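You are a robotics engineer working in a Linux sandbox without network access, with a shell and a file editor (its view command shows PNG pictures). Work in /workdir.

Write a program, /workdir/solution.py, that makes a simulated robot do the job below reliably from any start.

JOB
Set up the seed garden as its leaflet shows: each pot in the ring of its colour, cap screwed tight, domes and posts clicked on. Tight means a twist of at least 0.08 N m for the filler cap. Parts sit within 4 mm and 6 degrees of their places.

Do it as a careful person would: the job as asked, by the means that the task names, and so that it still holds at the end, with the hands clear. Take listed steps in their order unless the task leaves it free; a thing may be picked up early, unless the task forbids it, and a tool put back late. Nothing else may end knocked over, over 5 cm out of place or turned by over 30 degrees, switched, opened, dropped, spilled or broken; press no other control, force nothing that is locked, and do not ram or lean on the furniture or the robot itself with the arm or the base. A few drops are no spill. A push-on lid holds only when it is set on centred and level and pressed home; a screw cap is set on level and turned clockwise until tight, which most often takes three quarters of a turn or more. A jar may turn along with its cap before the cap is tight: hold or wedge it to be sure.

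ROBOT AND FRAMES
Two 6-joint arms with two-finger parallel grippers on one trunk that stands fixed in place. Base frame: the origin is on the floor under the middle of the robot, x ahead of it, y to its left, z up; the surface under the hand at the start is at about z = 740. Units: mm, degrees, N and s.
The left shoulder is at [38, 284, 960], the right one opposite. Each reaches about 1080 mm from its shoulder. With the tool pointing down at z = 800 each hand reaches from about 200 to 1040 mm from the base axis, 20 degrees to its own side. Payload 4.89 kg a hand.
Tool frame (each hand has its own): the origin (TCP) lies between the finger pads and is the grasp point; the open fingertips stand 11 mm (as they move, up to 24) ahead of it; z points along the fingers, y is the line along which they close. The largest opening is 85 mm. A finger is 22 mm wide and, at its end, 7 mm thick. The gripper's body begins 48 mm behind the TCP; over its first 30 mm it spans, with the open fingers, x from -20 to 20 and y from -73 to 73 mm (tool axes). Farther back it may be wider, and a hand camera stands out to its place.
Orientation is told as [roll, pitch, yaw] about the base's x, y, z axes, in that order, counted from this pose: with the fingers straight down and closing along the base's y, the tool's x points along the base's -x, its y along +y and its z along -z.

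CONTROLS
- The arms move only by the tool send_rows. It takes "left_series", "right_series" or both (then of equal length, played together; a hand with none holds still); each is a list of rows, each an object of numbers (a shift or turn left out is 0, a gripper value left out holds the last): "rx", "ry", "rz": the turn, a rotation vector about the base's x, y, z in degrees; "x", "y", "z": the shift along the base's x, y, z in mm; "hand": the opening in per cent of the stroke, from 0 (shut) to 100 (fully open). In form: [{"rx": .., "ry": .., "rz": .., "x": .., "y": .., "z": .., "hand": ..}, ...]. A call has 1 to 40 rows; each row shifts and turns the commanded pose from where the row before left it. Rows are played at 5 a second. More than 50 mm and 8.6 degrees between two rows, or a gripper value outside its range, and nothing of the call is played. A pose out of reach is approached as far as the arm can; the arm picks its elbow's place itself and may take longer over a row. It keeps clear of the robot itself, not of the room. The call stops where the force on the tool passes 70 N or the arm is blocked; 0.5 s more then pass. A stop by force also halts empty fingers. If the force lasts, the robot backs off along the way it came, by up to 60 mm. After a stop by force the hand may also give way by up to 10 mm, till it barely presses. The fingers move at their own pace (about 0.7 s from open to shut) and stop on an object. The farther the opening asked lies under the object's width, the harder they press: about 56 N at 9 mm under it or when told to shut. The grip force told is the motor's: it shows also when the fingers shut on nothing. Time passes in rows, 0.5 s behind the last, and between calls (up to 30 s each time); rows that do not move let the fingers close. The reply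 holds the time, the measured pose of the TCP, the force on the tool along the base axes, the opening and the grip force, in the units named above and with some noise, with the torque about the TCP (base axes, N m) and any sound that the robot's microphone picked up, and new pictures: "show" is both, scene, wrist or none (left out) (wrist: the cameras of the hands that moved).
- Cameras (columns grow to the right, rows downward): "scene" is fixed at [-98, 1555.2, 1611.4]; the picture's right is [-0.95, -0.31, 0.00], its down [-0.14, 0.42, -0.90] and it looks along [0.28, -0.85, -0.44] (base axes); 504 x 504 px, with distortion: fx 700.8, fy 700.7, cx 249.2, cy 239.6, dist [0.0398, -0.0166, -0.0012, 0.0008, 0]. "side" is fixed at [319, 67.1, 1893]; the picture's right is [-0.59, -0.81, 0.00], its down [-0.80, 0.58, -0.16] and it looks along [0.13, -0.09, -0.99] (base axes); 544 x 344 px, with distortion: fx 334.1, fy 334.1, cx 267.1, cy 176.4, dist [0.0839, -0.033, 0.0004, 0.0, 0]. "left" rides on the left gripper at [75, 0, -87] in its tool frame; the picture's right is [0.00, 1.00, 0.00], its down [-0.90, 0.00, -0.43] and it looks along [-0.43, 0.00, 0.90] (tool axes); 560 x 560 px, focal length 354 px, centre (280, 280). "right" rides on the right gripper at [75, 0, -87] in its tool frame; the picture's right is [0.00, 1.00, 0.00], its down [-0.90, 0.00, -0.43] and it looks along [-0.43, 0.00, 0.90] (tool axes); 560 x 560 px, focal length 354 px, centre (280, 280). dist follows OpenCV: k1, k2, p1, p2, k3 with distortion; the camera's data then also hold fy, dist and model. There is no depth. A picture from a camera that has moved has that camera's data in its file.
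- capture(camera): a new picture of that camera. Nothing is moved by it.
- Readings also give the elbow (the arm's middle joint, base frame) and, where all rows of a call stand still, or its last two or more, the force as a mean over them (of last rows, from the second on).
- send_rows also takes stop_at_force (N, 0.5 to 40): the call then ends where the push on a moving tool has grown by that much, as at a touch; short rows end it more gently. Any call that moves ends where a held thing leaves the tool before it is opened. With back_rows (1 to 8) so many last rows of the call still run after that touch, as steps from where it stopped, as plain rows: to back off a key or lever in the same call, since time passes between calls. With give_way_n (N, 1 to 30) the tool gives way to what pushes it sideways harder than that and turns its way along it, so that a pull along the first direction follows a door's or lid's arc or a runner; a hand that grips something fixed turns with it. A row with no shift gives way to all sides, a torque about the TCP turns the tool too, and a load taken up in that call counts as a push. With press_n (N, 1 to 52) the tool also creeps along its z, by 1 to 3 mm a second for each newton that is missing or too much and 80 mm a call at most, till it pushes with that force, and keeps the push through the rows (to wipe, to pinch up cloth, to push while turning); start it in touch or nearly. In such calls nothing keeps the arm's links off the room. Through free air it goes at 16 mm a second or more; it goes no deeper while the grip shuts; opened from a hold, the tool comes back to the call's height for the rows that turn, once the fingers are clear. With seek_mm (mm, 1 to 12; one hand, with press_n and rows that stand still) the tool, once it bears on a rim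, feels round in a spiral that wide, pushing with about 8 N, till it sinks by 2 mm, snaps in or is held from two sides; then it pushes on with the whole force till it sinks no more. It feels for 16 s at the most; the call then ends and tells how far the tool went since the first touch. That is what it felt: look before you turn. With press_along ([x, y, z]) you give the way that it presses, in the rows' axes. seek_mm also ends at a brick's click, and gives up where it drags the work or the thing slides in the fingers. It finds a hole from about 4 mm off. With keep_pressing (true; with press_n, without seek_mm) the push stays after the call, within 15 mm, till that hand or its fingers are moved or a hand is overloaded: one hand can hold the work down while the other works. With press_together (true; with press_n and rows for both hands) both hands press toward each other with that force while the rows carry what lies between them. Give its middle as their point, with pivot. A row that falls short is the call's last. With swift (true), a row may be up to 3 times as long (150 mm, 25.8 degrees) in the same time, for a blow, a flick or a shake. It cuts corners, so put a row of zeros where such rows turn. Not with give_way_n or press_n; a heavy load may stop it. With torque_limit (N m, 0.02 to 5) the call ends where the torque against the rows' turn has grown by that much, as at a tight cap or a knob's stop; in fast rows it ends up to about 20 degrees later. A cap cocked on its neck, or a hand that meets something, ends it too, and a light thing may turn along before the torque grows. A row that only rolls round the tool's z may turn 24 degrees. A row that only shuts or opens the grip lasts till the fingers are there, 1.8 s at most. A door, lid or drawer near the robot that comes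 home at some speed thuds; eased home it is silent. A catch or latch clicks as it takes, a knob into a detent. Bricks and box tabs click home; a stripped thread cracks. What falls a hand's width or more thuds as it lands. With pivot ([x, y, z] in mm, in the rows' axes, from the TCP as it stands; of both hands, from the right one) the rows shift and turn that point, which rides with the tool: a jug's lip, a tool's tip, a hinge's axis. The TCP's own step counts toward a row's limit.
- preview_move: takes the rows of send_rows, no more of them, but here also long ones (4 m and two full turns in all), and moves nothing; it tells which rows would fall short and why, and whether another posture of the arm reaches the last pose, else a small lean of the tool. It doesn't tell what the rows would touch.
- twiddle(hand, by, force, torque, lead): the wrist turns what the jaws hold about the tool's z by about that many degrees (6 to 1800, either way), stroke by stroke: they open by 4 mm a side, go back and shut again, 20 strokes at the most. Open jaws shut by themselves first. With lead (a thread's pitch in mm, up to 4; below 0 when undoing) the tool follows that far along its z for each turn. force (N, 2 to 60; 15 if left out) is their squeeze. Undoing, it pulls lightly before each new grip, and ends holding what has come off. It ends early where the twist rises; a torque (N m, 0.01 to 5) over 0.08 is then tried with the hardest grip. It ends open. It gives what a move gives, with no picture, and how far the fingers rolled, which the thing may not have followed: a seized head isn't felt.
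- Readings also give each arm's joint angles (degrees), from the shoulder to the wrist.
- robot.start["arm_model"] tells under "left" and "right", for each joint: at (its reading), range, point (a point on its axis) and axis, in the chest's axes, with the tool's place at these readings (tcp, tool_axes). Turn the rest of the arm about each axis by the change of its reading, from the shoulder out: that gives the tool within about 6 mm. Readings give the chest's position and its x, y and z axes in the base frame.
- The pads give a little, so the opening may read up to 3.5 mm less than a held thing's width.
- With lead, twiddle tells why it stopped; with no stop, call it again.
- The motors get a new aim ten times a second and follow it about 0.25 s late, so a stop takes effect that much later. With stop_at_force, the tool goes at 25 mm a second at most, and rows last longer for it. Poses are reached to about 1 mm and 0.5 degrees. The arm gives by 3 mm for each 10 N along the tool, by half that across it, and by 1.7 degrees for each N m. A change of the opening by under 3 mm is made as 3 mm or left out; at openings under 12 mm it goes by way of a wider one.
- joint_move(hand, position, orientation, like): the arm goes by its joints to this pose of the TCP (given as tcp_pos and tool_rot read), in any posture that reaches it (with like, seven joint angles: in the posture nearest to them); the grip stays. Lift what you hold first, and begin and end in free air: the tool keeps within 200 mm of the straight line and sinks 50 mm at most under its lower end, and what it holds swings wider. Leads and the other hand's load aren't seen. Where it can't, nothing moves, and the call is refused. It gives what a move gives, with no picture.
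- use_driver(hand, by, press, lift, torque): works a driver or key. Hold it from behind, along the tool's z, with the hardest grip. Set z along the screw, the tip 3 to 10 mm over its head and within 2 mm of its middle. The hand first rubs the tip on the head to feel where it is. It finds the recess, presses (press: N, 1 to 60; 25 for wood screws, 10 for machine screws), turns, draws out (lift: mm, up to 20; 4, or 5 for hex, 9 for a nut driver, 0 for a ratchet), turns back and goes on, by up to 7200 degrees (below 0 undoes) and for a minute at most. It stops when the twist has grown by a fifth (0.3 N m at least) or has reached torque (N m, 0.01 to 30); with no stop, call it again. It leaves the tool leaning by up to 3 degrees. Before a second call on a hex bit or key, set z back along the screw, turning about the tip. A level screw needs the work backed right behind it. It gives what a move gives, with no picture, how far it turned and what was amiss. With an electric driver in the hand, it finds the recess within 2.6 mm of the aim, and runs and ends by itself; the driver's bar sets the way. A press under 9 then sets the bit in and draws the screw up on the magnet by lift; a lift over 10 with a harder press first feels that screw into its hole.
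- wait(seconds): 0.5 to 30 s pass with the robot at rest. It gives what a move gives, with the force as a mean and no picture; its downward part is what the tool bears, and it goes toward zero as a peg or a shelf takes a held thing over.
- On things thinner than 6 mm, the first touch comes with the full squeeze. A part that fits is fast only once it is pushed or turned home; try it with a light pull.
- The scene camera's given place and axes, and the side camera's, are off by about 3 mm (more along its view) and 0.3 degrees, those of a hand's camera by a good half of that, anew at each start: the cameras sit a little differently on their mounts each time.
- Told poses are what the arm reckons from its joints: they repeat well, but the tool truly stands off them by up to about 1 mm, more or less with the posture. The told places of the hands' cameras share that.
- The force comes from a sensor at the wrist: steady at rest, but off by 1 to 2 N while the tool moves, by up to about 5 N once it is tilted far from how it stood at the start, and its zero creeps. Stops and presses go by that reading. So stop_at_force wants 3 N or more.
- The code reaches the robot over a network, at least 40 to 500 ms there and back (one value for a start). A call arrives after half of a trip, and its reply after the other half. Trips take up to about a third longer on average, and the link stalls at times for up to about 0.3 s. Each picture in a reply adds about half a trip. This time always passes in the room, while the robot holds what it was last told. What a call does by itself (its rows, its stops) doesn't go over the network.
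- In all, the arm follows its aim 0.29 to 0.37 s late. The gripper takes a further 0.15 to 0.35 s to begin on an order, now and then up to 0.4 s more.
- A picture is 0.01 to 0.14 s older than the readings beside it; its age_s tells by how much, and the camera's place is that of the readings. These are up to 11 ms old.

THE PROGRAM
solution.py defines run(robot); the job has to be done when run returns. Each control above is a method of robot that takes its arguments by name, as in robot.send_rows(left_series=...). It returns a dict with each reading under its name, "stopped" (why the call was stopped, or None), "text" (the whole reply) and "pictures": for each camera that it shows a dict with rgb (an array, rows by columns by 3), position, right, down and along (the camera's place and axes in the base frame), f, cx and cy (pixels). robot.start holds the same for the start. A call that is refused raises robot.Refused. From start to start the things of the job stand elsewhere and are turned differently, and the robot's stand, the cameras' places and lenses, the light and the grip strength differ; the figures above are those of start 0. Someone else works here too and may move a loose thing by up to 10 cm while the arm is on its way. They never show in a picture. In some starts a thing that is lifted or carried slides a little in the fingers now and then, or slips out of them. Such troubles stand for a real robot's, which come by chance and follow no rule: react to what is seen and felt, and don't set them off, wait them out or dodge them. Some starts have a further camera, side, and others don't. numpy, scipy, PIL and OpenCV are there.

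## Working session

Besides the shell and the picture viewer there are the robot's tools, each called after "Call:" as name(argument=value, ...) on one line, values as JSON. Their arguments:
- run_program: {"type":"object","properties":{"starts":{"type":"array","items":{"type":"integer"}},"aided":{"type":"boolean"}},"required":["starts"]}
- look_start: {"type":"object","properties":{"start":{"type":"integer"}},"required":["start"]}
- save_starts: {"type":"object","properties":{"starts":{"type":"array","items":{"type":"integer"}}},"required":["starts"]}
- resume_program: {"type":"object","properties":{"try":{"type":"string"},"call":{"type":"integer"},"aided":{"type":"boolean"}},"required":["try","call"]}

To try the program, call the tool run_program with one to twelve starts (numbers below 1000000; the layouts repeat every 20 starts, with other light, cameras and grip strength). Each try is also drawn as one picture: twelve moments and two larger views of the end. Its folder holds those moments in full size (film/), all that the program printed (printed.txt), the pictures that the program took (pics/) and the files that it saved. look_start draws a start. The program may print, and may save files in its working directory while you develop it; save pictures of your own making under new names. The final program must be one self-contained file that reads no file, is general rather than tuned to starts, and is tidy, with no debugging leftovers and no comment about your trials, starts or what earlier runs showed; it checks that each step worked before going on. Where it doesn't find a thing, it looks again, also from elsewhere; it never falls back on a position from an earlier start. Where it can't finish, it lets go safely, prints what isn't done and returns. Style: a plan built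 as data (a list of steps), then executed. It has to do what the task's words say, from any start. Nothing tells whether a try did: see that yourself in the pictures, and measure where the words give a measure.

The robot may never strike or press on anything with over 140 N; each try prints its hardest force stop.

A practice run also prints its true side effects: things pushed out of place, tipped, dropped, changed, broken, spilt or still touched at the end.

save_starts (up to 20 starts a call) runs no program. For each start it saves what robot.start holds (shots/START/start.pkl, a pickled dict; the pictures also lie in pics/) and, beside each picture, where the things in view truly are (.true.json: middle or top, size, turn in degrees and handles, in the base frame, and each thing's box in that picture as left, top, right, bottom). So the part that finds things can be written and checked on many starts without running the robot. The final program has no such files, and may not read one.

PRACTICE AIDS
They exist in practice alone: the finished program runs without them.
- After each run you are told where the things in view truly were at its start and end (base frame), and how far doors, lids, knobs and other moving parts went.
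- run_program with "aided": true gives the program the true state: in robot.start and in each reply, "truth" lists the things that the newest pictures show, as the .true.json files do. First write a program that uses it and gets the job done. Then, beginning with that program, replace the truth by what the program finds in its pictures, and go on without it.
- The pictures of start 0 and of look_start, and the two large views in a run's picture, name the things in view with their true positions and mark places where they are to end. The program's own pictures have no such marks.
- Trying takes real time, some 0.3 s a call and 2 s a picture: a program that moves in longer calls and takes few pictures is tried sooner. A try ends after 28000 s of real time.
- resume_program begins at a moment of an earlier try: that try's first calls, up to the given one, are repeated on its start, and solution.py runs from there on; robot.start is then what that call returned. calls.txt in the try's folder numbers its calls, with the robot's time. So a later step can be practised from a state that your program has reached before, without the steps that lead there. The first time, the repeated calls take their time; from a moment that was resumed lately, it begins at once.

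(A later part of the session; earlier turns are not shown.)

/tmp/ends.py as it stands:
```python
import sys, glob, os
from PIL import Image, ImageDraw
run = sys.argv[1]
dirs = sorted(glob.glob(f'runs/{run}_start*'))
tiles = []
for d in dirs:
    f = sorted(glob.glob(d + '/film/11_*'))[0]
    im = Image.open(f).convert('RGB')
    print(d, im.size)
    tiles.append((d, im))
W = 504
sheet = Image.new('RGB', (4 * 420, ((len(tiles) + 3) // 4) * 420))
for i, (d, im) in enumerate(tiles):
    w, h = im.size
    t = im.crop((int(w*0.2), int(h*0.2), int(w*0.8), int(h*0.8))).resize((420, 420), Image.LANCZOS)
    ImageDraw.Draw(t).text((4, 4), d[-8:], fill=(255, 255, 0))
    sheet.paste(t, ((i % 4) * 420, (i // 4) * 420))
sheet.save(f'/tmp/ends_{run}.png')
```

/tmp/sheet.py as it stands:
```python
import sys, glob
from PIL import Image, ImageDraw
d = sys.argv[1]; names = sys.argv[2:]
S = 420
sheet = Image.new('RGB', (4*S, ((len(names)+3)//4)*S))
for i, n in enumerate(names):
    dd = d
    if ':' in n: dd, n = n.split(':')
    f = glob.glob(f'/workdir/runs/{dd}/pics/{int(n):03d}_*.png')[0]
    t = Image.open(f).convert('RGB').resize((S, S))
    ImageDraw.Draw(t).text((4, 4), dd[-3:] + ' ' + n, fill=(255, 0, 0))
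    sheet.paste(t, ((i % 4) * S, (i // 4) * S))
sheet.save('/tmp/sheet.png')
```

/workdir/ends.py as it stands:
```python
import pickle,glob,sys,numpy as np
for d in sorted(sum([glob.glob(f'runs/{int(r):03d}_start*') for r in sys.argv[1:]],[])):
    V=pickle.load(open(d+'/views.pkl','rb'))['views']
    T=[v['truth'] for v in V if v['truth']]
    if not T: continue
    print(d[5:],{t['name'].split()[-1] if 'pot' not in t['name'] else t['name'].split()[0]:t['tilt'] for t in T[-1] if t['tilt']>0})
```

View /tmp/ends_062.png

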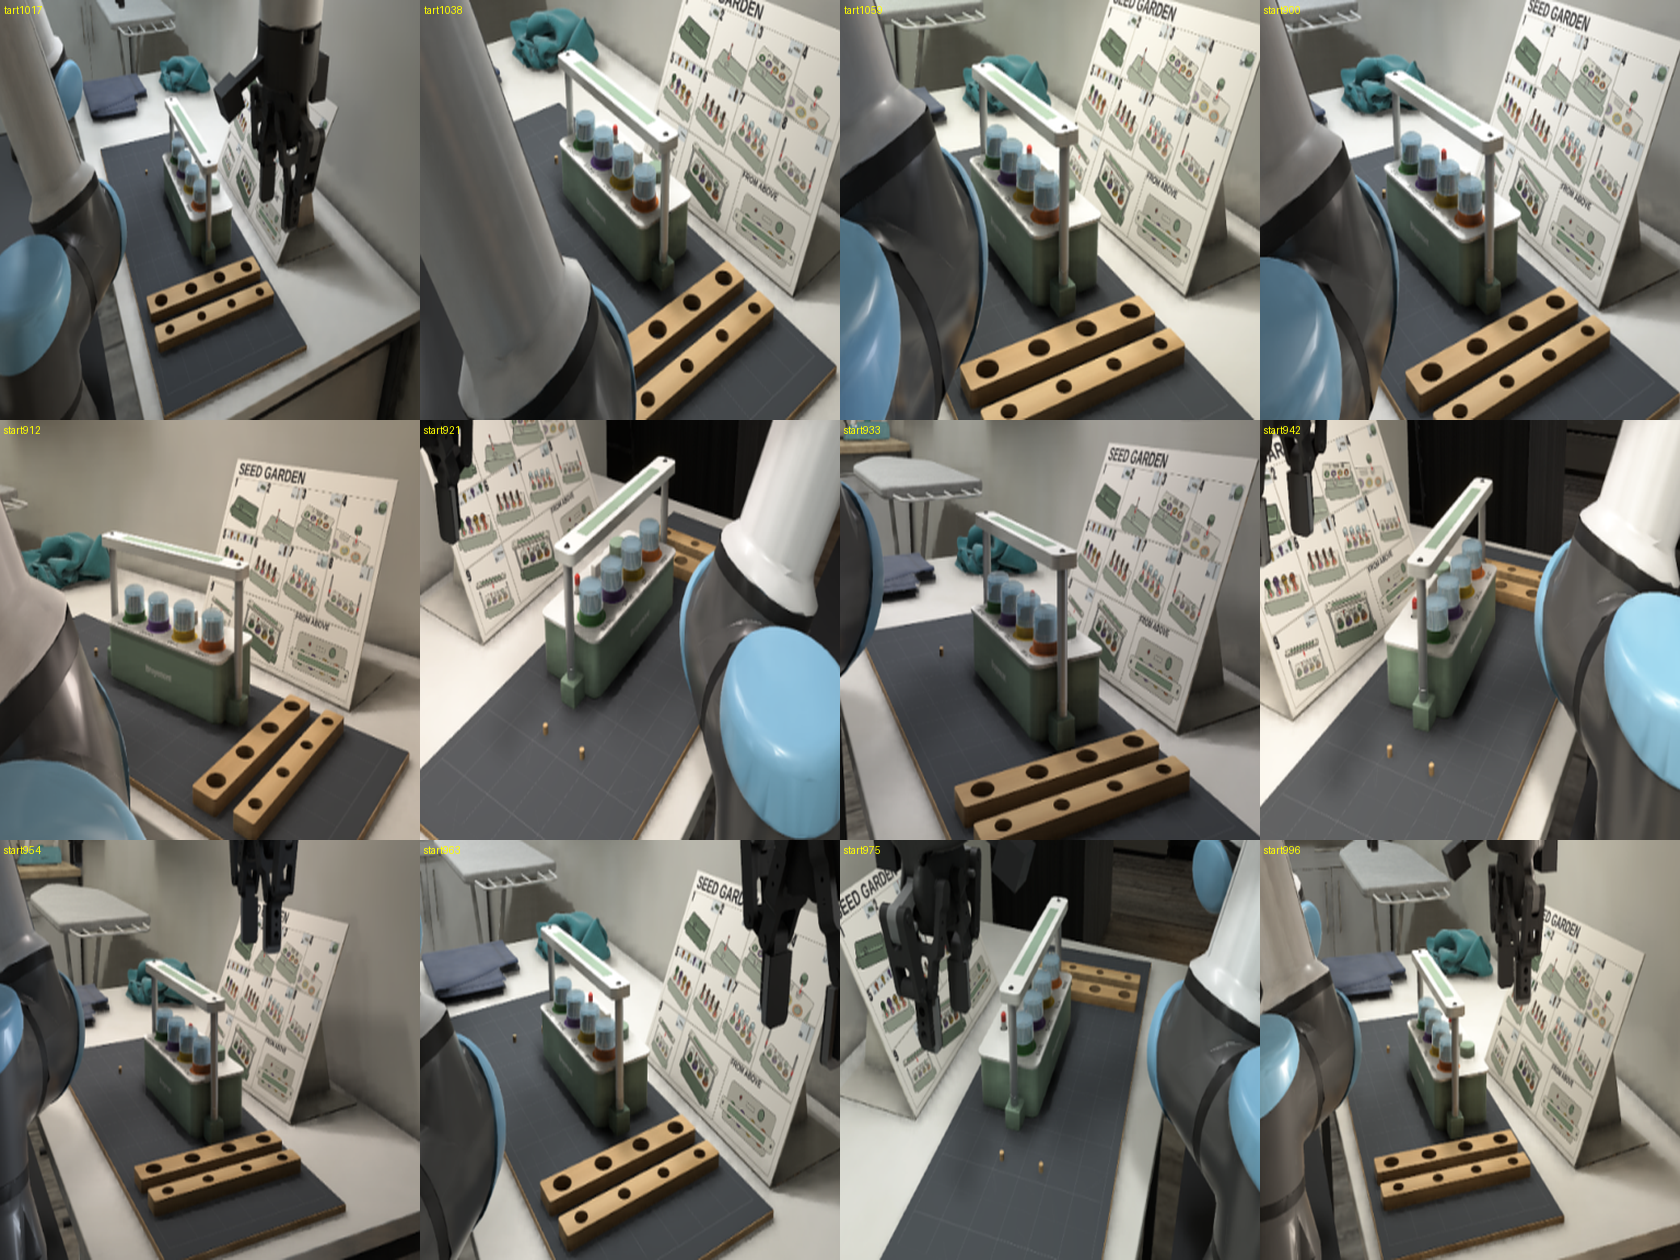

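Call:
run_program(starts=[984,1005,1026,1047,1068,1089,1110,1131,2152,2175,2202,2218])

```text
start 984: the program ran to its end; ended at 1011 s after 594 calls; force stops 0; side effects: none; picture: runs/063_start984/film.png
truly, at the start (base frame, mm): garden tank middle [514.0, 44.0, 787.0], turned -89.0 degrees; level float middle [566.0, 273.0, 790.0], turned -89.0 degrees; grow deck middle [450.0, 388.0, 765.0], turned 1.0 degrees; green net pot middle [495.0, -191.0, 780.0], turned -89.0 degrees; seed sponge middle [344.0, -263.0, 783.0], turned -89.0 degrees; purple net pot middle [343.0, -193.0, 780.0], turned -89.0 degrees; seed sponge middle [420.0, -262.0, 783.0], turned -89.0 degrees; yellow net pot middle [571.0, -190.0, 780.0], turned -89.0 degrees; seed sponge middle [496.0, -261.0, 783.0], turned -89.0 degrees; orange net pot middle [419.0, -192.0, 780.0], turned -89.0 degrees; seed sponge middle [572.0, -260.0, 783.0], turned -89.0 degrees; lamp bar middle [364.0, 42.0, 757.0], turned -89.0 degrees; filler cap middle [346.0, 270.0, 758.0], turned -89.0 degrees; sprouting dome middle [345.0, -333.0, 765.0], turned -89.0 degrees; sprouting dome middle [421.0, -332.0, 765.0], turned -89.0 degrees; sprouting dome middle [497.0, -331.0, 765.0], turned -89.0 degrees
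truly, at the end (base frame, mm): garden tank middle [515.0, 44.0, 787.0], turned -89.0 degrees; level float middle [549.0, 110.0, 812.0], turned -44.0 degrees; grow deck middle [515.0, 43.0, 833.0], turned -89.0 degrees; green net pot middle [494.0, 143.0, 817.0], turned -73.0 degrees; seed sponge middle [495.0, 77.0, 823.0], turned -87.0 degrees; purple net pot middle [495.0, 76.0, 817.0], turned -104.0 degrees; seed sponge middle [498.0, -55.0, 823.0], turned -88.0 degrees; yellow net pot middle [497.0, 9.0, 817.0], turned 17.0 degrees; seed sponge middle [496.0, 10.0, 823.0], turned -90.0 degrees; orange net pot middle [498.0, -56.0, 817.0], turned -74.0 degrees; seed sponge middle [494.0, 144.0, 823.0], turned -89.0 degrees; lamp bar middle [495.0, 44.0, 927.0], turned -89.0 degrees; filler cap middle [550.0, -23.0, 837.0], turned 60.0 degrees; sprouting dome middle [498.0, -56.0, 857.0], turned -28.0 degrees; sprouting dome middle [494.0, 143.0, 857.0], turned -29.0 degrees; sprouting dome middle [497.0, 9.0, 857.0], turned -89.0 degrees
Taking it up again: the deck has been moved
The seed garden is set up.

start 1005: the program ran to its end; ended at 994 s after 587 calls; force stops 0; side effects: none; picture: runs/063_start1005/film.png
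truly, at the start (base frame, mm): garden tank middle [499.0, 81.0, 787.0], turned -92.0 degrees; level float middle [561.0, 308.0, 790.0], turned -92.0 degrees; grow deck middle [450.0, 428.0, 765.0], turned -2.0 degrees; green net pot middle [471.0, -153.0, 780.0], turned -92.0 degrees; seed sponge middle [317.0, -218.0, 783.0], turned -92.0 degrees; purple net pot middle [319.0, -148.0, 780.0], turned -92.0 degrees; seed sponge middle [393.0, -221.0, 783.0], turned -92.0 degrees; yellow net pot middle [547.0, -155.0, 780.0], turned -92.0 degrees; seed sponge middle [469.0, -223.0, 783.0], turned -92.0 degrees; orange net pot middle [395.0, -151.0, 780.0], turned -92.0 degrees; seed sponge middle [544.0, -225.0, 783.0], turned -92.0 degrees; lamp bar middle [350.0, 86.0, 757.0], turned -92.0 degrees; filler cap middle [341.0, 314.0, 758.0], turned -92.0 degrees; sprouting dome middle [315.0, -288.0, 765.0], turned -92.0 degrees; sprouting dome middle [391.0, -291.0, 765.0], turned -92.0 degrees; sprouting dome middle [466.0, -293.0, 765.0], turned -92.0 degrees
truly, at the end (base frame, mm): garden tank middle [504.0, 81.0, 787.0], turned -94.0 degrees; level float middle [541.0, 145.0, 812.0], turned -138.0 degrees; grow deck middle [503.0, 82.0, 833.0], turned -94.0 degrees; green net pot middle [489.0, 182.0, 817.0], turned -50.0 degrees; seed sponge middle [488.0, 182.0, 823.0], turned -96.0 degrees; purple net pot middle [486.0, 117.0, 817.0], turned -155.0 degrees; seed sponge middle [477.0, -16.0, 823.0], turned -100.0 degrees; yellow net pot middle [481.0, 51.0, 817.0], turned -140.0 degrees; seed sponge middle [480.0, 51.0, 823.0], turned -104.0 degrees; orange net pot middle [477.0, -16.0, 817.0], turned -95.0 degrees; seed sponge middle [485.0, 118.0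, 823.0], turned -99.0 degrees; lamp bar middle [484.0, 82.0, 927.0], turned -93.0 degrees; filler cap middle [532.0, 14.0, 837.0], turned 137.0 degrees; sprouting dome middle [477.0, -16.0, 857.0], turned -54.0 degrees; sprouting dome middle [489.0, 182.0, 857.0], turned -97.0 degrees; sprouting dome middle [486.0, 117.0, 857.0], turned -81.0 degrees
The seed garden is set up.

start 1026: the program ran to its end; ended at 1745 s after 860 calls; force stops 0; side effects: none; picture: runs/063_start1026/film.png
truly, at the start (base frame, mm): garden tank middle [481.0, 58.0, 787.0], turned -88.0 degrees; level float middle [526.0, 288.0, 790.0], turned -88.0 degrees; grow deck middle [406.0, 400.0, 765.0], turned 2.0 degrees; green net pot middle [468.0, -178.0, 780.0], turned -88.0 degrees; seed sponge middle [319.0, -254.0, 783.0], turned -88.0 degrees; purple net pot middle [317.0, -184.0, 780.0], turned -88.0 degrees; seed sponge middle [395.0, -251.0, 783.0], turned -88.0 degrees; yellow net pot middle [544.0, -175.0, 780.0], turned -88.0 degrees; seed sponge middle [471.0, -248.0, 783.0], turned -88.0 degrees; orange net pot middle [392.0, -181.0, 780.0], turned -88.0 degrees; seed sponge middle [547.0, -245.0, 783.0], turned -88.0 degrees; lamp bar middle [331.0, 52.0, 757.0], turned -88.0 degrees; filler cap middle [306.0, 279.0, 758.0], turned -88.0 degrees; sprouting dome middle [322.0, -324.0, 765.0], turned -88.0 degrees; sprouting dome middle [398.0, -321.0, 765.0], turned -88.0 degrees; sprouting dome middle [474.0, -318.0, 765.0], turned -88.0 degrees
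truly, at the end (base frame, mm): garden tank middle [481.0, 58.0, 787.0], turned -88.0 degrees; level float middle [513.0, 125.0, 812.0], turned -41.0 degrees; grow deck middle [482.0, 57.0, 833.0], turned -88.0 degrees; green net pot middle [459.0, 154.0, 817.0], turned -145.0 degrees; seed sponge middle [461.0, 90.0, 823.0], turned -85.0 degrees; purple net pot middle [462.0, 90.0, 817.0], turned -132.0 degrees; seed sponge middle [466.0, -41.0, 823.0], turned -81.0 degrees; yellow net pot middle [464.0, 24.0, 817.0], turned -131.0 degrees; seed sponge middle [459.0, 154.0, 823.0], turned -76.0 degrees; orange net pot middle [467.0, -42.0, 817.0], turned -85.0 degrees; seed sponge middle [463.0, 25.0, 823.0], turned -86.0 degrees; lamp bar middle [461.0, 56.0, 927.0], turned -88.0 degrees; filler cap middle [518.0, -8.0, 837.0], turned 64.0 degrees; sprouting dome middle [467.0, -42.0, 857.0], turned -176.0 degrees; sprouting dome middle [464.0, 24.0, 857.0], turned -86.0 degrees; sprouting dome middle [462.0, 90.0, 857.0], turned -26.0 degrees
Taking it up again: the dome 4 slipped out of the fingers
Taking it up again: the dome 4 had to be brought into the open first
Taking it up again: the dome 4 had to be brought into the open first
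Taking it up again: the dome 4 had to be brought into the open first
Taking it up again: the dome 4 had to be brought into the open first
Taking it up again: the left hand met something on its way down
Taking it up again: the dome 4 had to be brought into the open first
The seed garden is set up.

start 1047: the program ran to its end; ended at 1030 s after 586 calls; force stops 0; side effects: none; picture: runs/063_start1047/film.png
truly, at the start (base frame, mm): garden tank middle [507.0, 47.0, 787.0], turned -90.0 degrees; level float middle [562.0, 275.0, 790.0], turned -90.0 degrees; grow deck middle [447.0, 392.0, 765.0], turned 0.0 degrees; green net pot middle [486.0, -188.0, 780.0], turned -90.0 degrees; seed sponge middle [334.0, -258.0, 783.0], turned -90.0 degrees; purple net pot middle [334.0, -188.0, 780.0], turned -90.0 degrees; seed sponge middle [410.0, -258.0, 783.0], turned -90.0 degrees; yellow net pot middle [562.0, -188.0, 780.0], turned -90.0 degrees; seed sponge middle [486.0, -258.0, 783.0], turned -90.0 degrees; orange net pot middle [410.0, -188.0, 780.0], turned -90.0 degrees; seed sponge middle [562.0, -258.0, 783.0], turned -90.0 degrees; lamp bar middle [357.0, 47.0, 757.0], turned -90.0 degrees; filler cap middle [342.0, 275.0, 758.0], turned -90.0 degrees; sprouting dome middle [334.0, -328.0, 765.0], turned -90.0 degrees; sprouting dome middle [410.0, -328.0, 765.0], turned -90.0 degrees; sprouting dome middle [486.0, -328.0, 765.0], turned -90.0 degrees
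truly, at the end (base frame, mm): garden tank middle [508.0, 47.0, 787.0], turned -90.0 degrees; level float middle [542.0, 113.0, 812.0], turned -135.0 degrees; grow deck middle [509.0, 46.0, 833.0], turned -90.0 degrees; green net pot middle [490.0, 144.0, 817.0], turned -134.0 degrees; seed sponge middle [491.0, 79.0, 823.0], turned -92.0 degrees; purple net pot middle [490.0, 79.0, 817.0], turned -136.0 degrees; seed sponge middle [489.0, -53.0, 823.0], turned -91.0 degrees; yellow net pot middle [490.0, 13.0, 817.0], turned 45.0 degrees; seed sponge middle [491.0, 144.0, 823.0], turned -88.0 degrees; orange net pot middle [490.0, -53.0, 817.0], turned -90.0 degrees; seed sponge middle [490.0, 14.0, 823.0], turned -90.0 degrees; lamp bar middle [488.0, 47.0, 927.0], turned -90.0 degrees; filler cap middle [543.0, -20.0, 837.0], turned 58.0 degrees; sprouting dome middle [490.0, -53.0, 857.0], turned -45.0 degrees; sprouting dome middle [490.0, 13.0, 857.0], turned -89.0 degrees; sprouting dome middle [490.0, 79.0, 857.0], turned -29.0 degrees
The seed garden is set up.

start 1068: the program ran to its end; ended at 960 s after 583 calls; force stops 0; side effects: none; picture: runs/063_start1068/film.png
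truly, at the start (base frame, mm): garden tank middle [502.0, 54.0, 787.0], turned -93.0 degrees; level float middle [568.0, 279.0, 790.0], turned -93.0 degrees; grow deck middle [458.0, 401.0, 765.0], turned -3.0 degrees; green net pot middle [469.0, -180.0, 780.0], turned -93.0 degrees; seed sponge middle [314.0, -243.0, 783.0], turned -93.0 degrees; purple net pot middle [318.0, -173.0, 780.0], turned -93.0 degrees; seed sponge middle [390.0, -246.0, 783.0], turned -93.0 degrees; yellow net pot middle [545.0, -183.0, 780.0], turned -93.0 degrees; seed sponge middle [466.0, -250.0, 783.0], turned -93.0 degrees; orange net pot middle [393.0, -176.0, 780.0], turned -93.0 degrees; seed sponge middle [542.0, -253.0, 783.0], turned -93.0 degrees; lamp bar middle [352.0, 61.0, 757.0], turned -93.0 degrees; filler cap middle [348.0, 289.0, 758.0], turned -93.0 degrees; sprouting dome middle [311.0, -313.0, 765.0], turned -93.0 degrees; sprouting dome middle [387.0, -316.0, 765.0], turned -93.0 degrees; sprouting dome middle [463.0, -320.0, 765.0], turned -93.0 degrees
truly, at the end (base frame, mm): garden tank middle [503.0, 54.0, 787.0], turned -93.0 degrees; level float middle [541.0, 118.0, 812.0], turned -51.0 degrees; grow deck middle [503.0, 54.0, 833.0], turned -92.0 degrees; green net pot middle [489.0, 154.0, 817.0], turned -80.0 degrees; seed sponge middle [486.0, 88.0, 823.0], turned -95.0 degrees; purple net pot middle [486.0, 88.0, 817.0], turned -169.0 degrees; seed sponge middle [482.0, 22.0, 823.0], turned -96.0 degrees; yellow net pot middle [483.0, 21.0, 817.0], turned 10.0 degrees; seed sponge middle [480.0, -43.0, 823.0], turned -95.0 degrees; orange net pot middle [481.0, -44.0, 817.0], turned -95.0 degrees; seed sponge middle [489.0, 154.0, 823.0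], turned -95.0 degrees; lamp bar middle [483.0, 55.0, 927.0], turned -93.0 degrees; filler cap middle [535.0, -14.0, 837.0], turned 136.0 degrees; sprouting dome middle [489.0, 154.0, 857.0], turned 161.0 degrees; sprouting dome middle [483.0, 21.0, 857.0], turned -136.0 degrees; sprouting dome middle [481.0, -44.0, 857.0], turned -95.0 degrees
The seed garden is set up.

start 1089: the program ran to its end; ended at 1158 s after 566 calls; force stops 0; side effects: none; picture: runs/063_start1089/film.png
truly, at the start (base frame, mm): garden tank middle [534.0, 143.0, 787.0], turned -91.0 degrees; level float middle [592.0, 370.0, 790.0], turned -91.0 degrees; grow deck middle [478.0, 489.0, 765.0], turned -1.0 degrees; green net pot middle [509.0, -92.0, 780.0], turned -91.0 degrees; seed sponge middle [357.0, -160.0, 783.0], turned -91.0 degrees; purple net pot middle [357.0, -90.0, 780.0], turned -91.0 degrees; seed sponge middle [433.0, -161.0, 783.0], turned -91.0 degrees; yellow net pot middle [585.0, -93.0, 780.0], turned -91.0 degrees; seed sponge middle [509.0, -162.0, 783.0], turned -91.0 degrees; orange net pot middle [433.0, -91.0, 780.0], turned -91.0 degrees; seed sponge middle [585.0, -163.0, 783.0], turned -91.0 degrees; lamp bar middle [384.0, 145.0, 757.0], turned -91.0 degrees; filler cap middle [372.0, 373.0, 758.0], turned -91.0 degrees; sprouting dome middle [356.0, -230.0, 765.0], turned -91.0 degrees; sprouting dome middle [432.0, -231.0, 765.0], turned -91.0 degrees; sprouting dome middle [508.0, -232.0, 765.0], turned -91.0 degrees
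truly, at the end (base frame, mm): garden tank middle [535.0, 143.0, 787.0], turned -91.0 degrees; level float middle [570.0, 208.0, 812.0], turned -136.0 degrees; grow deck middle [536.0, 142.0, 833.0], turned -91.0 degrees; green net pot middle [518.0, 242.0, 817.0], turned -46.0 degrees; seed sponge middle [517.0, 109.0, 823.0], turned -90.0 degrees; purple net pot middle [517.0, 175.0, 817.0], turned -151.0 degrees; seed sponge middle [515.0, 44.0, 823.0], turned -93.0 degrees; yellow net pot middle [516.0, 110.0, 817.0], turned -136.0 degrees; seed sponge middle [516.0, 174.0, 823.0], turned -91.0 degrees; orange net pot middle [516.0, 44.0, 817.0], turned -93.0 degrees; seed sponge middle [517.0, 242.0, 823.0], turned -91.0 degrees; lamp bar middle [515.0, 143.0, 927.0], turned -91.0 degrees; filler cap middle [570.0, 75.0, 837.0], turned 148.0 degrees; sprouting dome middle [516.0, 44.0, 857.0], turned -16.0 degrees; sprouting dome middle [517.0, 175.0, 857.0], turned -91.0 degrees; sprouting dome middle [518.0, 242.0, 857.0], turned -16.0 degrees
The seed garden is set up.

start 1110: the program ran to its end; ended at 1110 s after 589 calls; force stops 0; side effects: none; picture: runs/063_start1110/film.png
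truly, at the start (base frame, mm): garden tank middle [490.0, 93.0, 787.0], turned -89.0 degrees; level float middle [540.0, 322.0, 790.0], turned -89.0 degrees; grow deck middle [422.0, 436.0, 765.0], turned 1.0 degrees; green net pot middle [473.0, -143.0, 780.0], turned -89.0 degrees; seed sponge middle [322.0, -216.0, 783.0], turned -89.0 degrees; purple net pot middle [321.0, -146.0, 780.0], turned -89.0 degrees; seed sponge middle [398.0, -214.0, 783.0], turned -89.0 degrees; yellow net pot middle [549.0, -141.0, 780.0], turned -89.0 degrees; seed sponge middle [474.0, -213.0, 783.0], turned -89.0 degrees; orange net pot middle [397.0, -144.0, 780.0], turned -89.0 degrees; seed sponge middle [550.0, -211.0, 783.0], turned -89.0 degrees; lamp bar middle [340.0, 89.0, 757.0], turned -89.0 degrees; filler cap middle [320.0, 317.0, 758.0], turned -89.0 degrees; sprouting dome middle [324.0, -286.0, 765.0], turned -89.0 degrees; sprouting dome middle [400.0, -284.0, 765.0], turned -89.0 degrees; sprouting dome middle [476.0, -283.0, 765.0], turned -89.0 degrees
truly, at the end (base frame, mm): garden tank middle [490.0, 93.0, 787.0], turned -89.0 degrees; level float middle [524.0, 159.0, 812.0], turned -133.0 degrees; grow deck middle [491.0, 92.0, 833.0], turned -88.0 degrees; green net pot middle [468.0, 191.0, 817.0], turned -132.0 degrees; seed sponge middle [470.0, 125.0, 823.0], turned -89.0 degrees; purple net pot middle [471.0, 124.0, 817.0], turned -132.0 degrees; seed sponge middle [474.0, -6.0, 823.0], turned -86.0 degrees; yellow net pot middle [472.0, 59.0, 817.0], turned -132.0 degrees; seed sponge middle [469.0, 191.0, 823.0], turned -85.0 degrees; orange net pot middle [475.0, -7.0, 817.0], turned -87.0 degrees; seed sponge middle [473.0, 58.0, 823.0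], turned -82.0 degrees; lamp bar middle [470.0, 92.0, 927.0], turned -89.0 degrees; filler cap middle [527.0, 27.0, 837.0], turned 59.0 degrees; sprouting dome middle [475.0, -7.0, 857.0], turned -147.0 degrees; sprouting dome middle [468.0, 191.0, 857.0], turned -72.0 degrees; sprouting dome middle [472.0, 59.0, 857.0], turned -102.0 degrees
The seed garden is set up.

start 1131: the program ran to its end; ended at 1199 s after 603 calls; force stops 0; side effects: none; picture: runs/063_start1131/film.png
truly, at the start (base frame, mm): garden tank middle [504.0, 79.0, 787.0], turned -90.0 degrees; level float middle [559.0, 307.0, 790.0], turned -90.0 degrees; grow deck middle [444.0, 424.0, 765.0], turned 0.0 degrees; green net pot middle [482.0, -156.0, 780.0], turned -90.0 degrees; seed sponge middle [329.0, -226.0, 783.0], turned -90.0 degrees; purple net pot middle [330.0, -156.0, 780.0], turned -90.0 degrees; seed sponge middle [405.0, -226.0, 783.0], turned -90.0 degrees; yellow net pot middle [558.0, -156.0, 780.0], turned -90.0 degrees; seed sponge middle [481.0, -226.0, 783.0], turned -90.0 degrees; orange net pot middle [406.0, -156.0, 780.0], turned -90.0 degrees; seed sponge middle [557.0, -226.0, 783.0], turned -90.0 degrees; lamp bar middle [354.0, 79.0, 757.0], turned -90.0 degrees; filler cap middle [339.0, 307.0, 758.0], turned -90.0 degrees; sprouting dome middle [329.0, -296.0, 765.0], turned -90.0 degrees; sprouting dome middle [405.0, -296.0, 765.0], turned -90.0 degrees; sprouting dome middle [481.0, -296.0, 765.0], turned -90.0 degrees
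truly, at the end (base frame, mm): garden tank middle [504.0, 79.0, 787.0], turned -90.0 degrees; level float middle [538.0, 145.0, 812.0], turned -135.0 degrees; grow deck middle [506.0, 77.0, 833.0], turned -90.0 degrees; green net pot middle [486.0, 177.0, 817.0], turned -105.0 degrees; seed sponge middle [485.0, 177.0, 823.0], turned -92.0 degrees; purple net pot middle [486.0, 111.0, 817.0], turned -105.0 degrees; seed sponge middle [487.0, -20.0, 823.0], turned -90.0 degrees; yellow net pot middle [487.0, 43.0, 817.0], turned -165.0 degrees; seed sponge middle [487.0, 44.0, 823.0], turned -89.0 degrees; orange net pot middle [487.0, -21.0, 817.0], turned -89.0 degrees; seed sponge middle [485.0, 111.0, 823.0], turned -90.0 degrees; lamp bar middle [484.0, 79.0, 927.0], turned -90.0 degrees; filler cap middle [540.0, 11.0, 837.0], turned 92.0 degrees; sprouting dome middle [487.0, -21.0, 857.0], turned -90.0 degrees; sprouting dome middle [486.0, 177.0, 857.0], turned -15.0 degrees; sprouting dome middle [486.0, 111.0, 857.0], turned -75.0 degrees
Taking it up again: the cap has been moved
The seed garden is set up.

start 2152: the program ran to its end; ended at 1107 s after 585 calls; force stops 0; side effects: none; picture: runs/063_start2152/film.png
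truly, at the start (base frame, mm): garden tank middle [726.0, 69.0, 787.0], turned -92.0 degrees; level float middle [788.0, 295.0, 790.0], turned -92.0 degrees; grow deck middle [676.0, 415.0, 765.0], turned -2.0 degrees; green net pot middle [697.0, -165.0, 780.0], turned -92.0 degrees; seed sponge middle [543.0, -231.0, 783.0], turned -92.0 degrees; purple net pot middle [545.0, -161.0, 780.0], turned -92.0 degrees; seed sponge middle [619.0, -233.0, 783.0], turned -92.0 degrees; yellow net pot middle [773.0, -168.0, 780.0], turned -92.0 degrees; seed sponge middle [695.0, -235.0, 783.0], turned -92.0 degrees; orange net pot middle [621.0, -163.0, 780.0], turned -92.0 degrees; seed sponge middle [771.0, -238.0, 783.0], turned -92.0 degrees; lamp bar middle [576.0, 73.0, 757.0], turned -92.0 degrees; filler cap middle [568.0, 302.0, 758.0], turned -92.0 degrees; sprouting dome middle [541.0, -301.0, 765.0], turned -92.0 degrees; sprouting dome middle [617.0, -303.0, 765.0], turned -92.0 degrees; sprouting dome middle [693.0, -305.0, 765.0], turned -92.0 degrees
truly, at the end (base frame, mm): garden tank middle [726.0, 69.0, 787.0], turned -92.0 degrees; level float middle [762.0, 134.0, 812.0], turned -48.0 degrees; grow deck middle [726.0, 68.0, 833.0], turned -91.0 degrees; green net pot middle [710.0, 167.0, 817.0], turned -109.0 degrees; seed sponge middle [706.0, 36.0, 823.0], turned -93.0 degrees; purple net pot middle [709.0, 101.0, 817.0], turned -114.0 degrees; seed sponge middle [705.0, -30.0, 823.0], turned -93.0 degrees; yellow net pot middle [707.0, 36.0, 817.0], turned 71.0 degrees; seed sponge middle [708.0, 101.0, 823.0], turned -94.0 degrees; orange net pot middle [704.0, -30.0, 817.0], turned -93.0 degrees; seed sponge middle [709.0, 167.0, 823.0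], turned -94.0 degrees; lamp bar middle [706.0, 70.0, 927.0], turned -92.0 degrees; filler cap middle [758.0, 1.0, 837.0], turned 141.0 degrees; sprouting dome middle [704.0, -30.0, 857.0], turned -93.0 degrees; sprouting dome middle [709.0, 101.0, 857.0], turned -78.0 degrees; sprouting dome middle [710.0, 167.0, 857.0], turned -77.0 degrees
The seed garden is set up.

start 2175: the program ran to its end; ended at 1186 s after 637 calls; force stops 0; side effects: none; picture: runs/063_start2175/film.png
truly, at the start (base frame, mm): garden tank middle [511.0, 42.0, 787.0], turned -86.0 degrees; level float middle [549.0, 274.0, 790.0], turned -86.0 degrees; grow deck middle [426.0, 382.0, 765.0], turned 4.0 degrees; green net pot middle [506.0, -194.0, 780.0], turned -86.0 degrees; seed sponge middle [360.0, -275.0, 783.0], turned -86.0 degrees; purple net pot middle [355.0, -205.0, 780.0], turned -86.0 degrees; seed sponge middle [436.0, -269.0, 783.0], turned -86.0 degrees; yellow net pot middle [582.0, -188.0, 780.0], turned -86.0 degrees; seed sponge middle [512.0, -263.0, 783.0], turned -86.0 degrees; orange net pot middle [431.0, -199.0, 780.0], turned -86.0 degrees; seed sponge middle [587.0, -258.0, 783.0], turned -86.0 degrees; lamp bar middle [361.0, 31.0, 757.0], turned -86.0 degrees; filler cap middle [330.0, 258.0, 758.0], turned -86.0 degrees; sprouting dome middle [365.0, -344.0, 765.0], turned -86.0 degrees; sprouting dome middle [441.0, -339.0, 765.0], turned -86.0 degrees; sprouting dome middle [517.0, -333.0, 765.0], turned -86.0 degrees
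truly, at the end (base frame, mm): garden tank middle [511.0, 39.0, 787.0], turned -84.0 degrees; level float middle [538.0, 108.0, 812.0], turned -123.0 degrees; grow deck middle [513.0, 37.0, 833.0], turned -84.0 degrees; green net pot middle [483.0, 133.0, 817.0], turned -138.0 degrees; seed sponge middle [483.0, 133.0, 823.0], turned -72.0 degrees; purple net pot middle [490.0, 68.0, 817.0], turned -124.0 degrees; seed sponge middle [504.0, -61.0, 823.0], turned -77.0 degrees; yellow net pot middle [498.0, 3.0, 817.0], turned -124.0 degrees; seed sponge middle [489.0, 69.0, 823.0], turned -77.0 degrees; orange net pot middle [505.0, -62.0, 817.0], turned -79.0 degrees; seed sponge middle [497.0, 4.0, 823.0], turned -76.0 degrees; lamp bar middle [492.0, 36.0, 927.0], turned -84.0 degrees; filler cap middle [554.0, -24.0, 837.0], turned 62.0 degrees; sprouting dome middle [490.0, 68.0, 857.0], turned 161.0 degrees; sprouting dome middle [483.0, 133.0, 857.0], turned 176.0 degrees; sprouting dome middle [498.0, 3.0, 857.0], turned -79.0 degrees
Taking it up again: the cap is not surely tight
The seed garden is set up.

start 2202: the program ran to its end; ended at 1089 s after 676 calls; force stops 0; side effects: none; picture: runs/063_start2202/film.png
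truly, at the start (base frame, mm): garden tank middle [486.0, 29.0, 787.0], turned -91.0 degrees; level float middle [543.0, 256.0, 790.0], turned -91.0 degrees; grow deck middle [429.0, 374.0, 765.0], turned -1.0 degrees; green net pot middle [462.0, -206.0, 780.0], turned -91.0 degrees; seed sponge middle [310.0, -275.0, 783.0], turned -91.0 degrees; purple net pot middle [310.0, -205.0, 780.0], turned -91.0 degrees; seed sponge middle [386.0, -275.0, 783.0], turned -91.0 degrees; yellow net pot middle [538.0, -207.0, 780.0], turned -91.0 degrees; seed sponge middle [462.0, -276.0, 783.0], turned -91.0 degrees; orange net pot middle [386.0, -205.0, 780.0], turned -91.0 degrees; seed sponge middle [538.0, -277.0, 783.0], turned -91.0 degrees; lamp bar middle [336.0, 30.0, 757.0], turned -91.0 degrees; filler cap middle [323.0, 258.0, 758.0], turned -91.0 degrees; sprouting dome middle [309.0, -345.0, 765.0], turned -91.0 degrees; sprouting dome middle [385.0, -345.0, 765.0], turned -91.0 degrees; sprouting dome middle [461.0, -346.0, 765.0], turned -91.0 degrees
truly, at the end (base frame, mm): garden tank middle [487.0, 28.0, 787.0], turned -91.0 degrees; level float middle [522.0, 94.0, 812.0], turned -136.0 degrees; grow deck middle [486.0, 27.0, 833.0], turned -90.0 degrees; green net pot middle [467.0, 127.0, 817.0], turned -136.0 degrees; seed sponge middle [467.0, 128.0, 823.0], turned -91.0 degrees; purple net pot middle [467.0, 60.0, 817.0], turned -136.0 degrees; seed sponge middle [466.0, -70.0, 823.0], turned -92.0 degrees; yellow net pot middle [467.0, -5.0, 817.0], turned 43.0 degrees; seed sponge middle [467.0, -5.0, 823.0], turned -91.0 degrees; orange net pot middle [466.0, -71.0, 817.0], turned -91.0 degrees; seed sponge middle [466.0, 61.0, 823.0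], turned -91.0 degrees; lamp bar middle [467.0, 29.0, 927.0], turned -91.0 degrees; filler cap middle [519.0, -39.0, 837.0], turned 145.0 degrees; sprouting dome middle [467.0, -5.0, 857.0], turned -136.0 degrees; sprouting dome middle [467.0, 127.0, 857.0], turned -82.0 degrees; sprouting dome middle [466.0, -71.0, 857.0], turned -91.0 degrees
Taking it up again: the dome 4 has been moved
The seed garden is set up.

start 2218: the program ran to its end; ended at 1037 s after 586 calls; force stops 0; side effects: none; picture: runs/063_start2218/film.png
truly, at the start (base frame, mm): garden tank middle [526.0, 137.0, 787.0], turned -90.0 degrees; level float middle [580.0, 365.0, 790.0], turned -90.0 degrees; grow deck middle [464.0, 482.0, 765.0], turned 0.0 degrees; green net pot middle [506.0, -98.0, 780.0], turned -90.0 degrees; seed sponge middle [354.0, -169.0, 783.0], turned -90.0 degrees; purple net pot middle [354.0, -99.0, 780.0], turned -90.0 degrees; seed sponge middle [430.0, -168.0, 783.0], turned -90.0 degrees; yellow net pot middle [582.0, -98.0, 780.0], turned -90.0 degrees; seed sponge middle [506.0, -168.0, 783.0], turned -90.0 degrees; orange net pot middle [430.0, -98.0, 780.0], turned -90.0 degrees; seed sponge middle [582.0, -168.0, 783.0], turned -90.0 degrees; lamp bar middle [376.0, 136.0, 757.0], turned -90.0 degrees; filler cap middle [360.0, 364.0, 758.0], turned -90.0 degrees; sprouting dome middle [354.0, -239.0, 765.0], turned -90.0 degrees; sprouting dome middle [430.0, -238.0, 765.0], turned -90.0 degrees; sprouting dome middle [506.0, -238.0, 765.0], turned -90.0 degrees
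truly, at the end (base frame, mm): garden tank middle [527.0, 137.0, 787.0], turned -90.0 degrees; level float middle [562.0, 203.0, 812.0], turned -45.0 degrees; grow deck middle [526.0, 137.0, 833.0], turned -90.0 degrees; green net pot middle [507.0, 236.0, 817.0], turned -105.0 degrees; seed sponge middle [506.0, 171.0, 823.0], turned -91.0 degrees; purple net pot middle [507.0, 170.0, 817.0], turned -105.0 degrees; seed sponge middle [506.0, 38.0, 823.0], turned -90.0 degrees; yellow net pot middle [508.0, 104.0, 817.0], turned -164.0 degrees; seed sponge middle [507.0, 104.0, 823.0], turned -88.0 degrees; orange net pot middle [507.0, 38.0, 817.0], turned -75.0 degrees; seed sponge middle [506.0, 236.0, 823.0], turned -90.0 degrees; lamp bar middle [507.0, 138.0, 927.0], turned -90.0 degrees; filler cap middle [561.0, 72.0, 837.0], turned 53.0 degrees; sprouting dome middle [507.0, 38.0, 857.0], turned -149.0 degrees; sprouting dome middle [507.0, 236.0, 857.0], turned -104.0 degrees; sprouting dome middle [507.0, 170.0, 857.0], turned -89.0 degrees
The seed garden is set up.
```

```bash
cd /workdir; python3 /tmp/ends.py 063 >/dev/null; ls runs/063_start1026/film
```

```text
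00_0s.png
01_73s.png
02_113s.png
03_183s.png
04_272s.png
05_426s.png
06_596s.png
07_865s.png
08_1010s.png
09_1255s.png
10_1473s.png
11_1745s.png
```

View /tmp/ends_063.png

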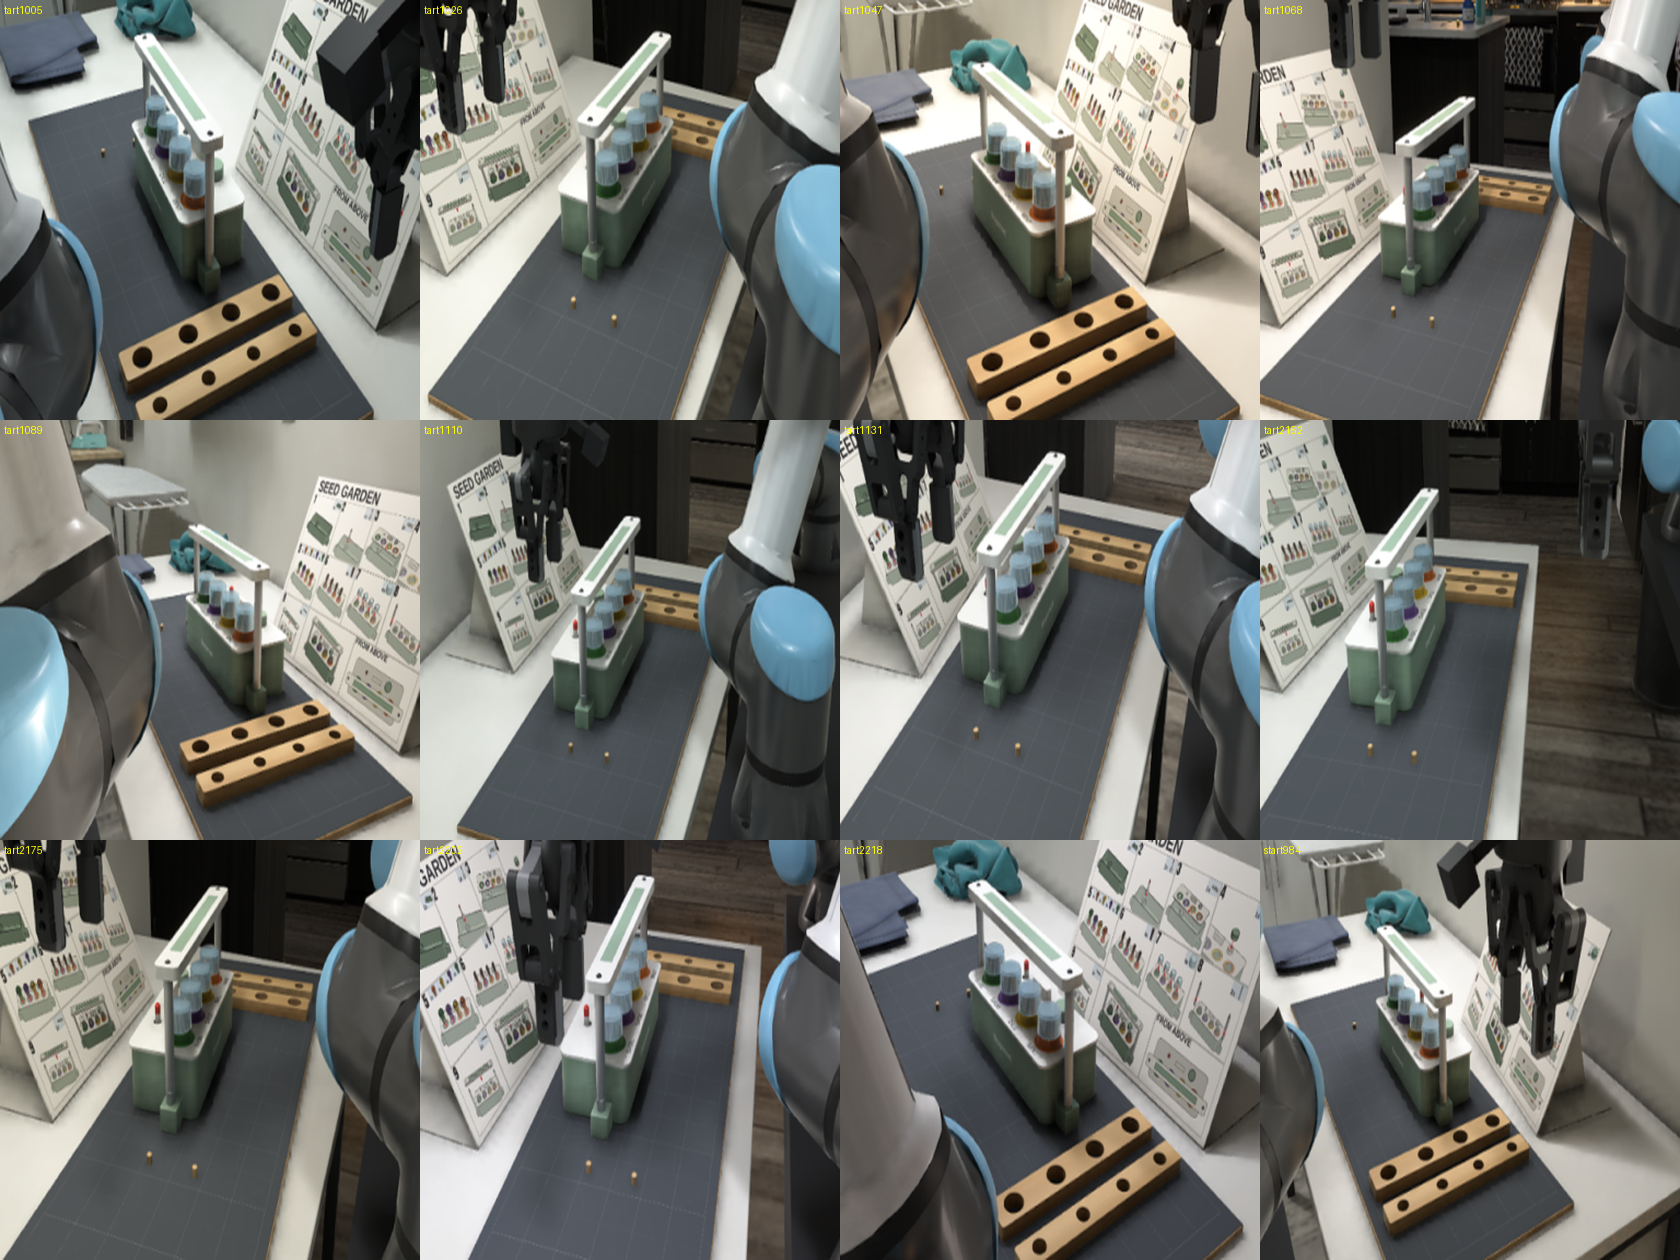

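```bash
cd /workdir && L=$(ls runs/063_start1026/pics | grep png | sort -n | cut -d_ -f1 | sed 's/^0*//'); python3 /tmp/sheet.py 063_start1026 $(echo "$L" | tail -78 | head -66 | awk 'NR%6==1' | tr '\n' ' ') $(echo "$L" | tail -19 | head -9 | tr '\n' ' ')
```

```text
(no output)
```

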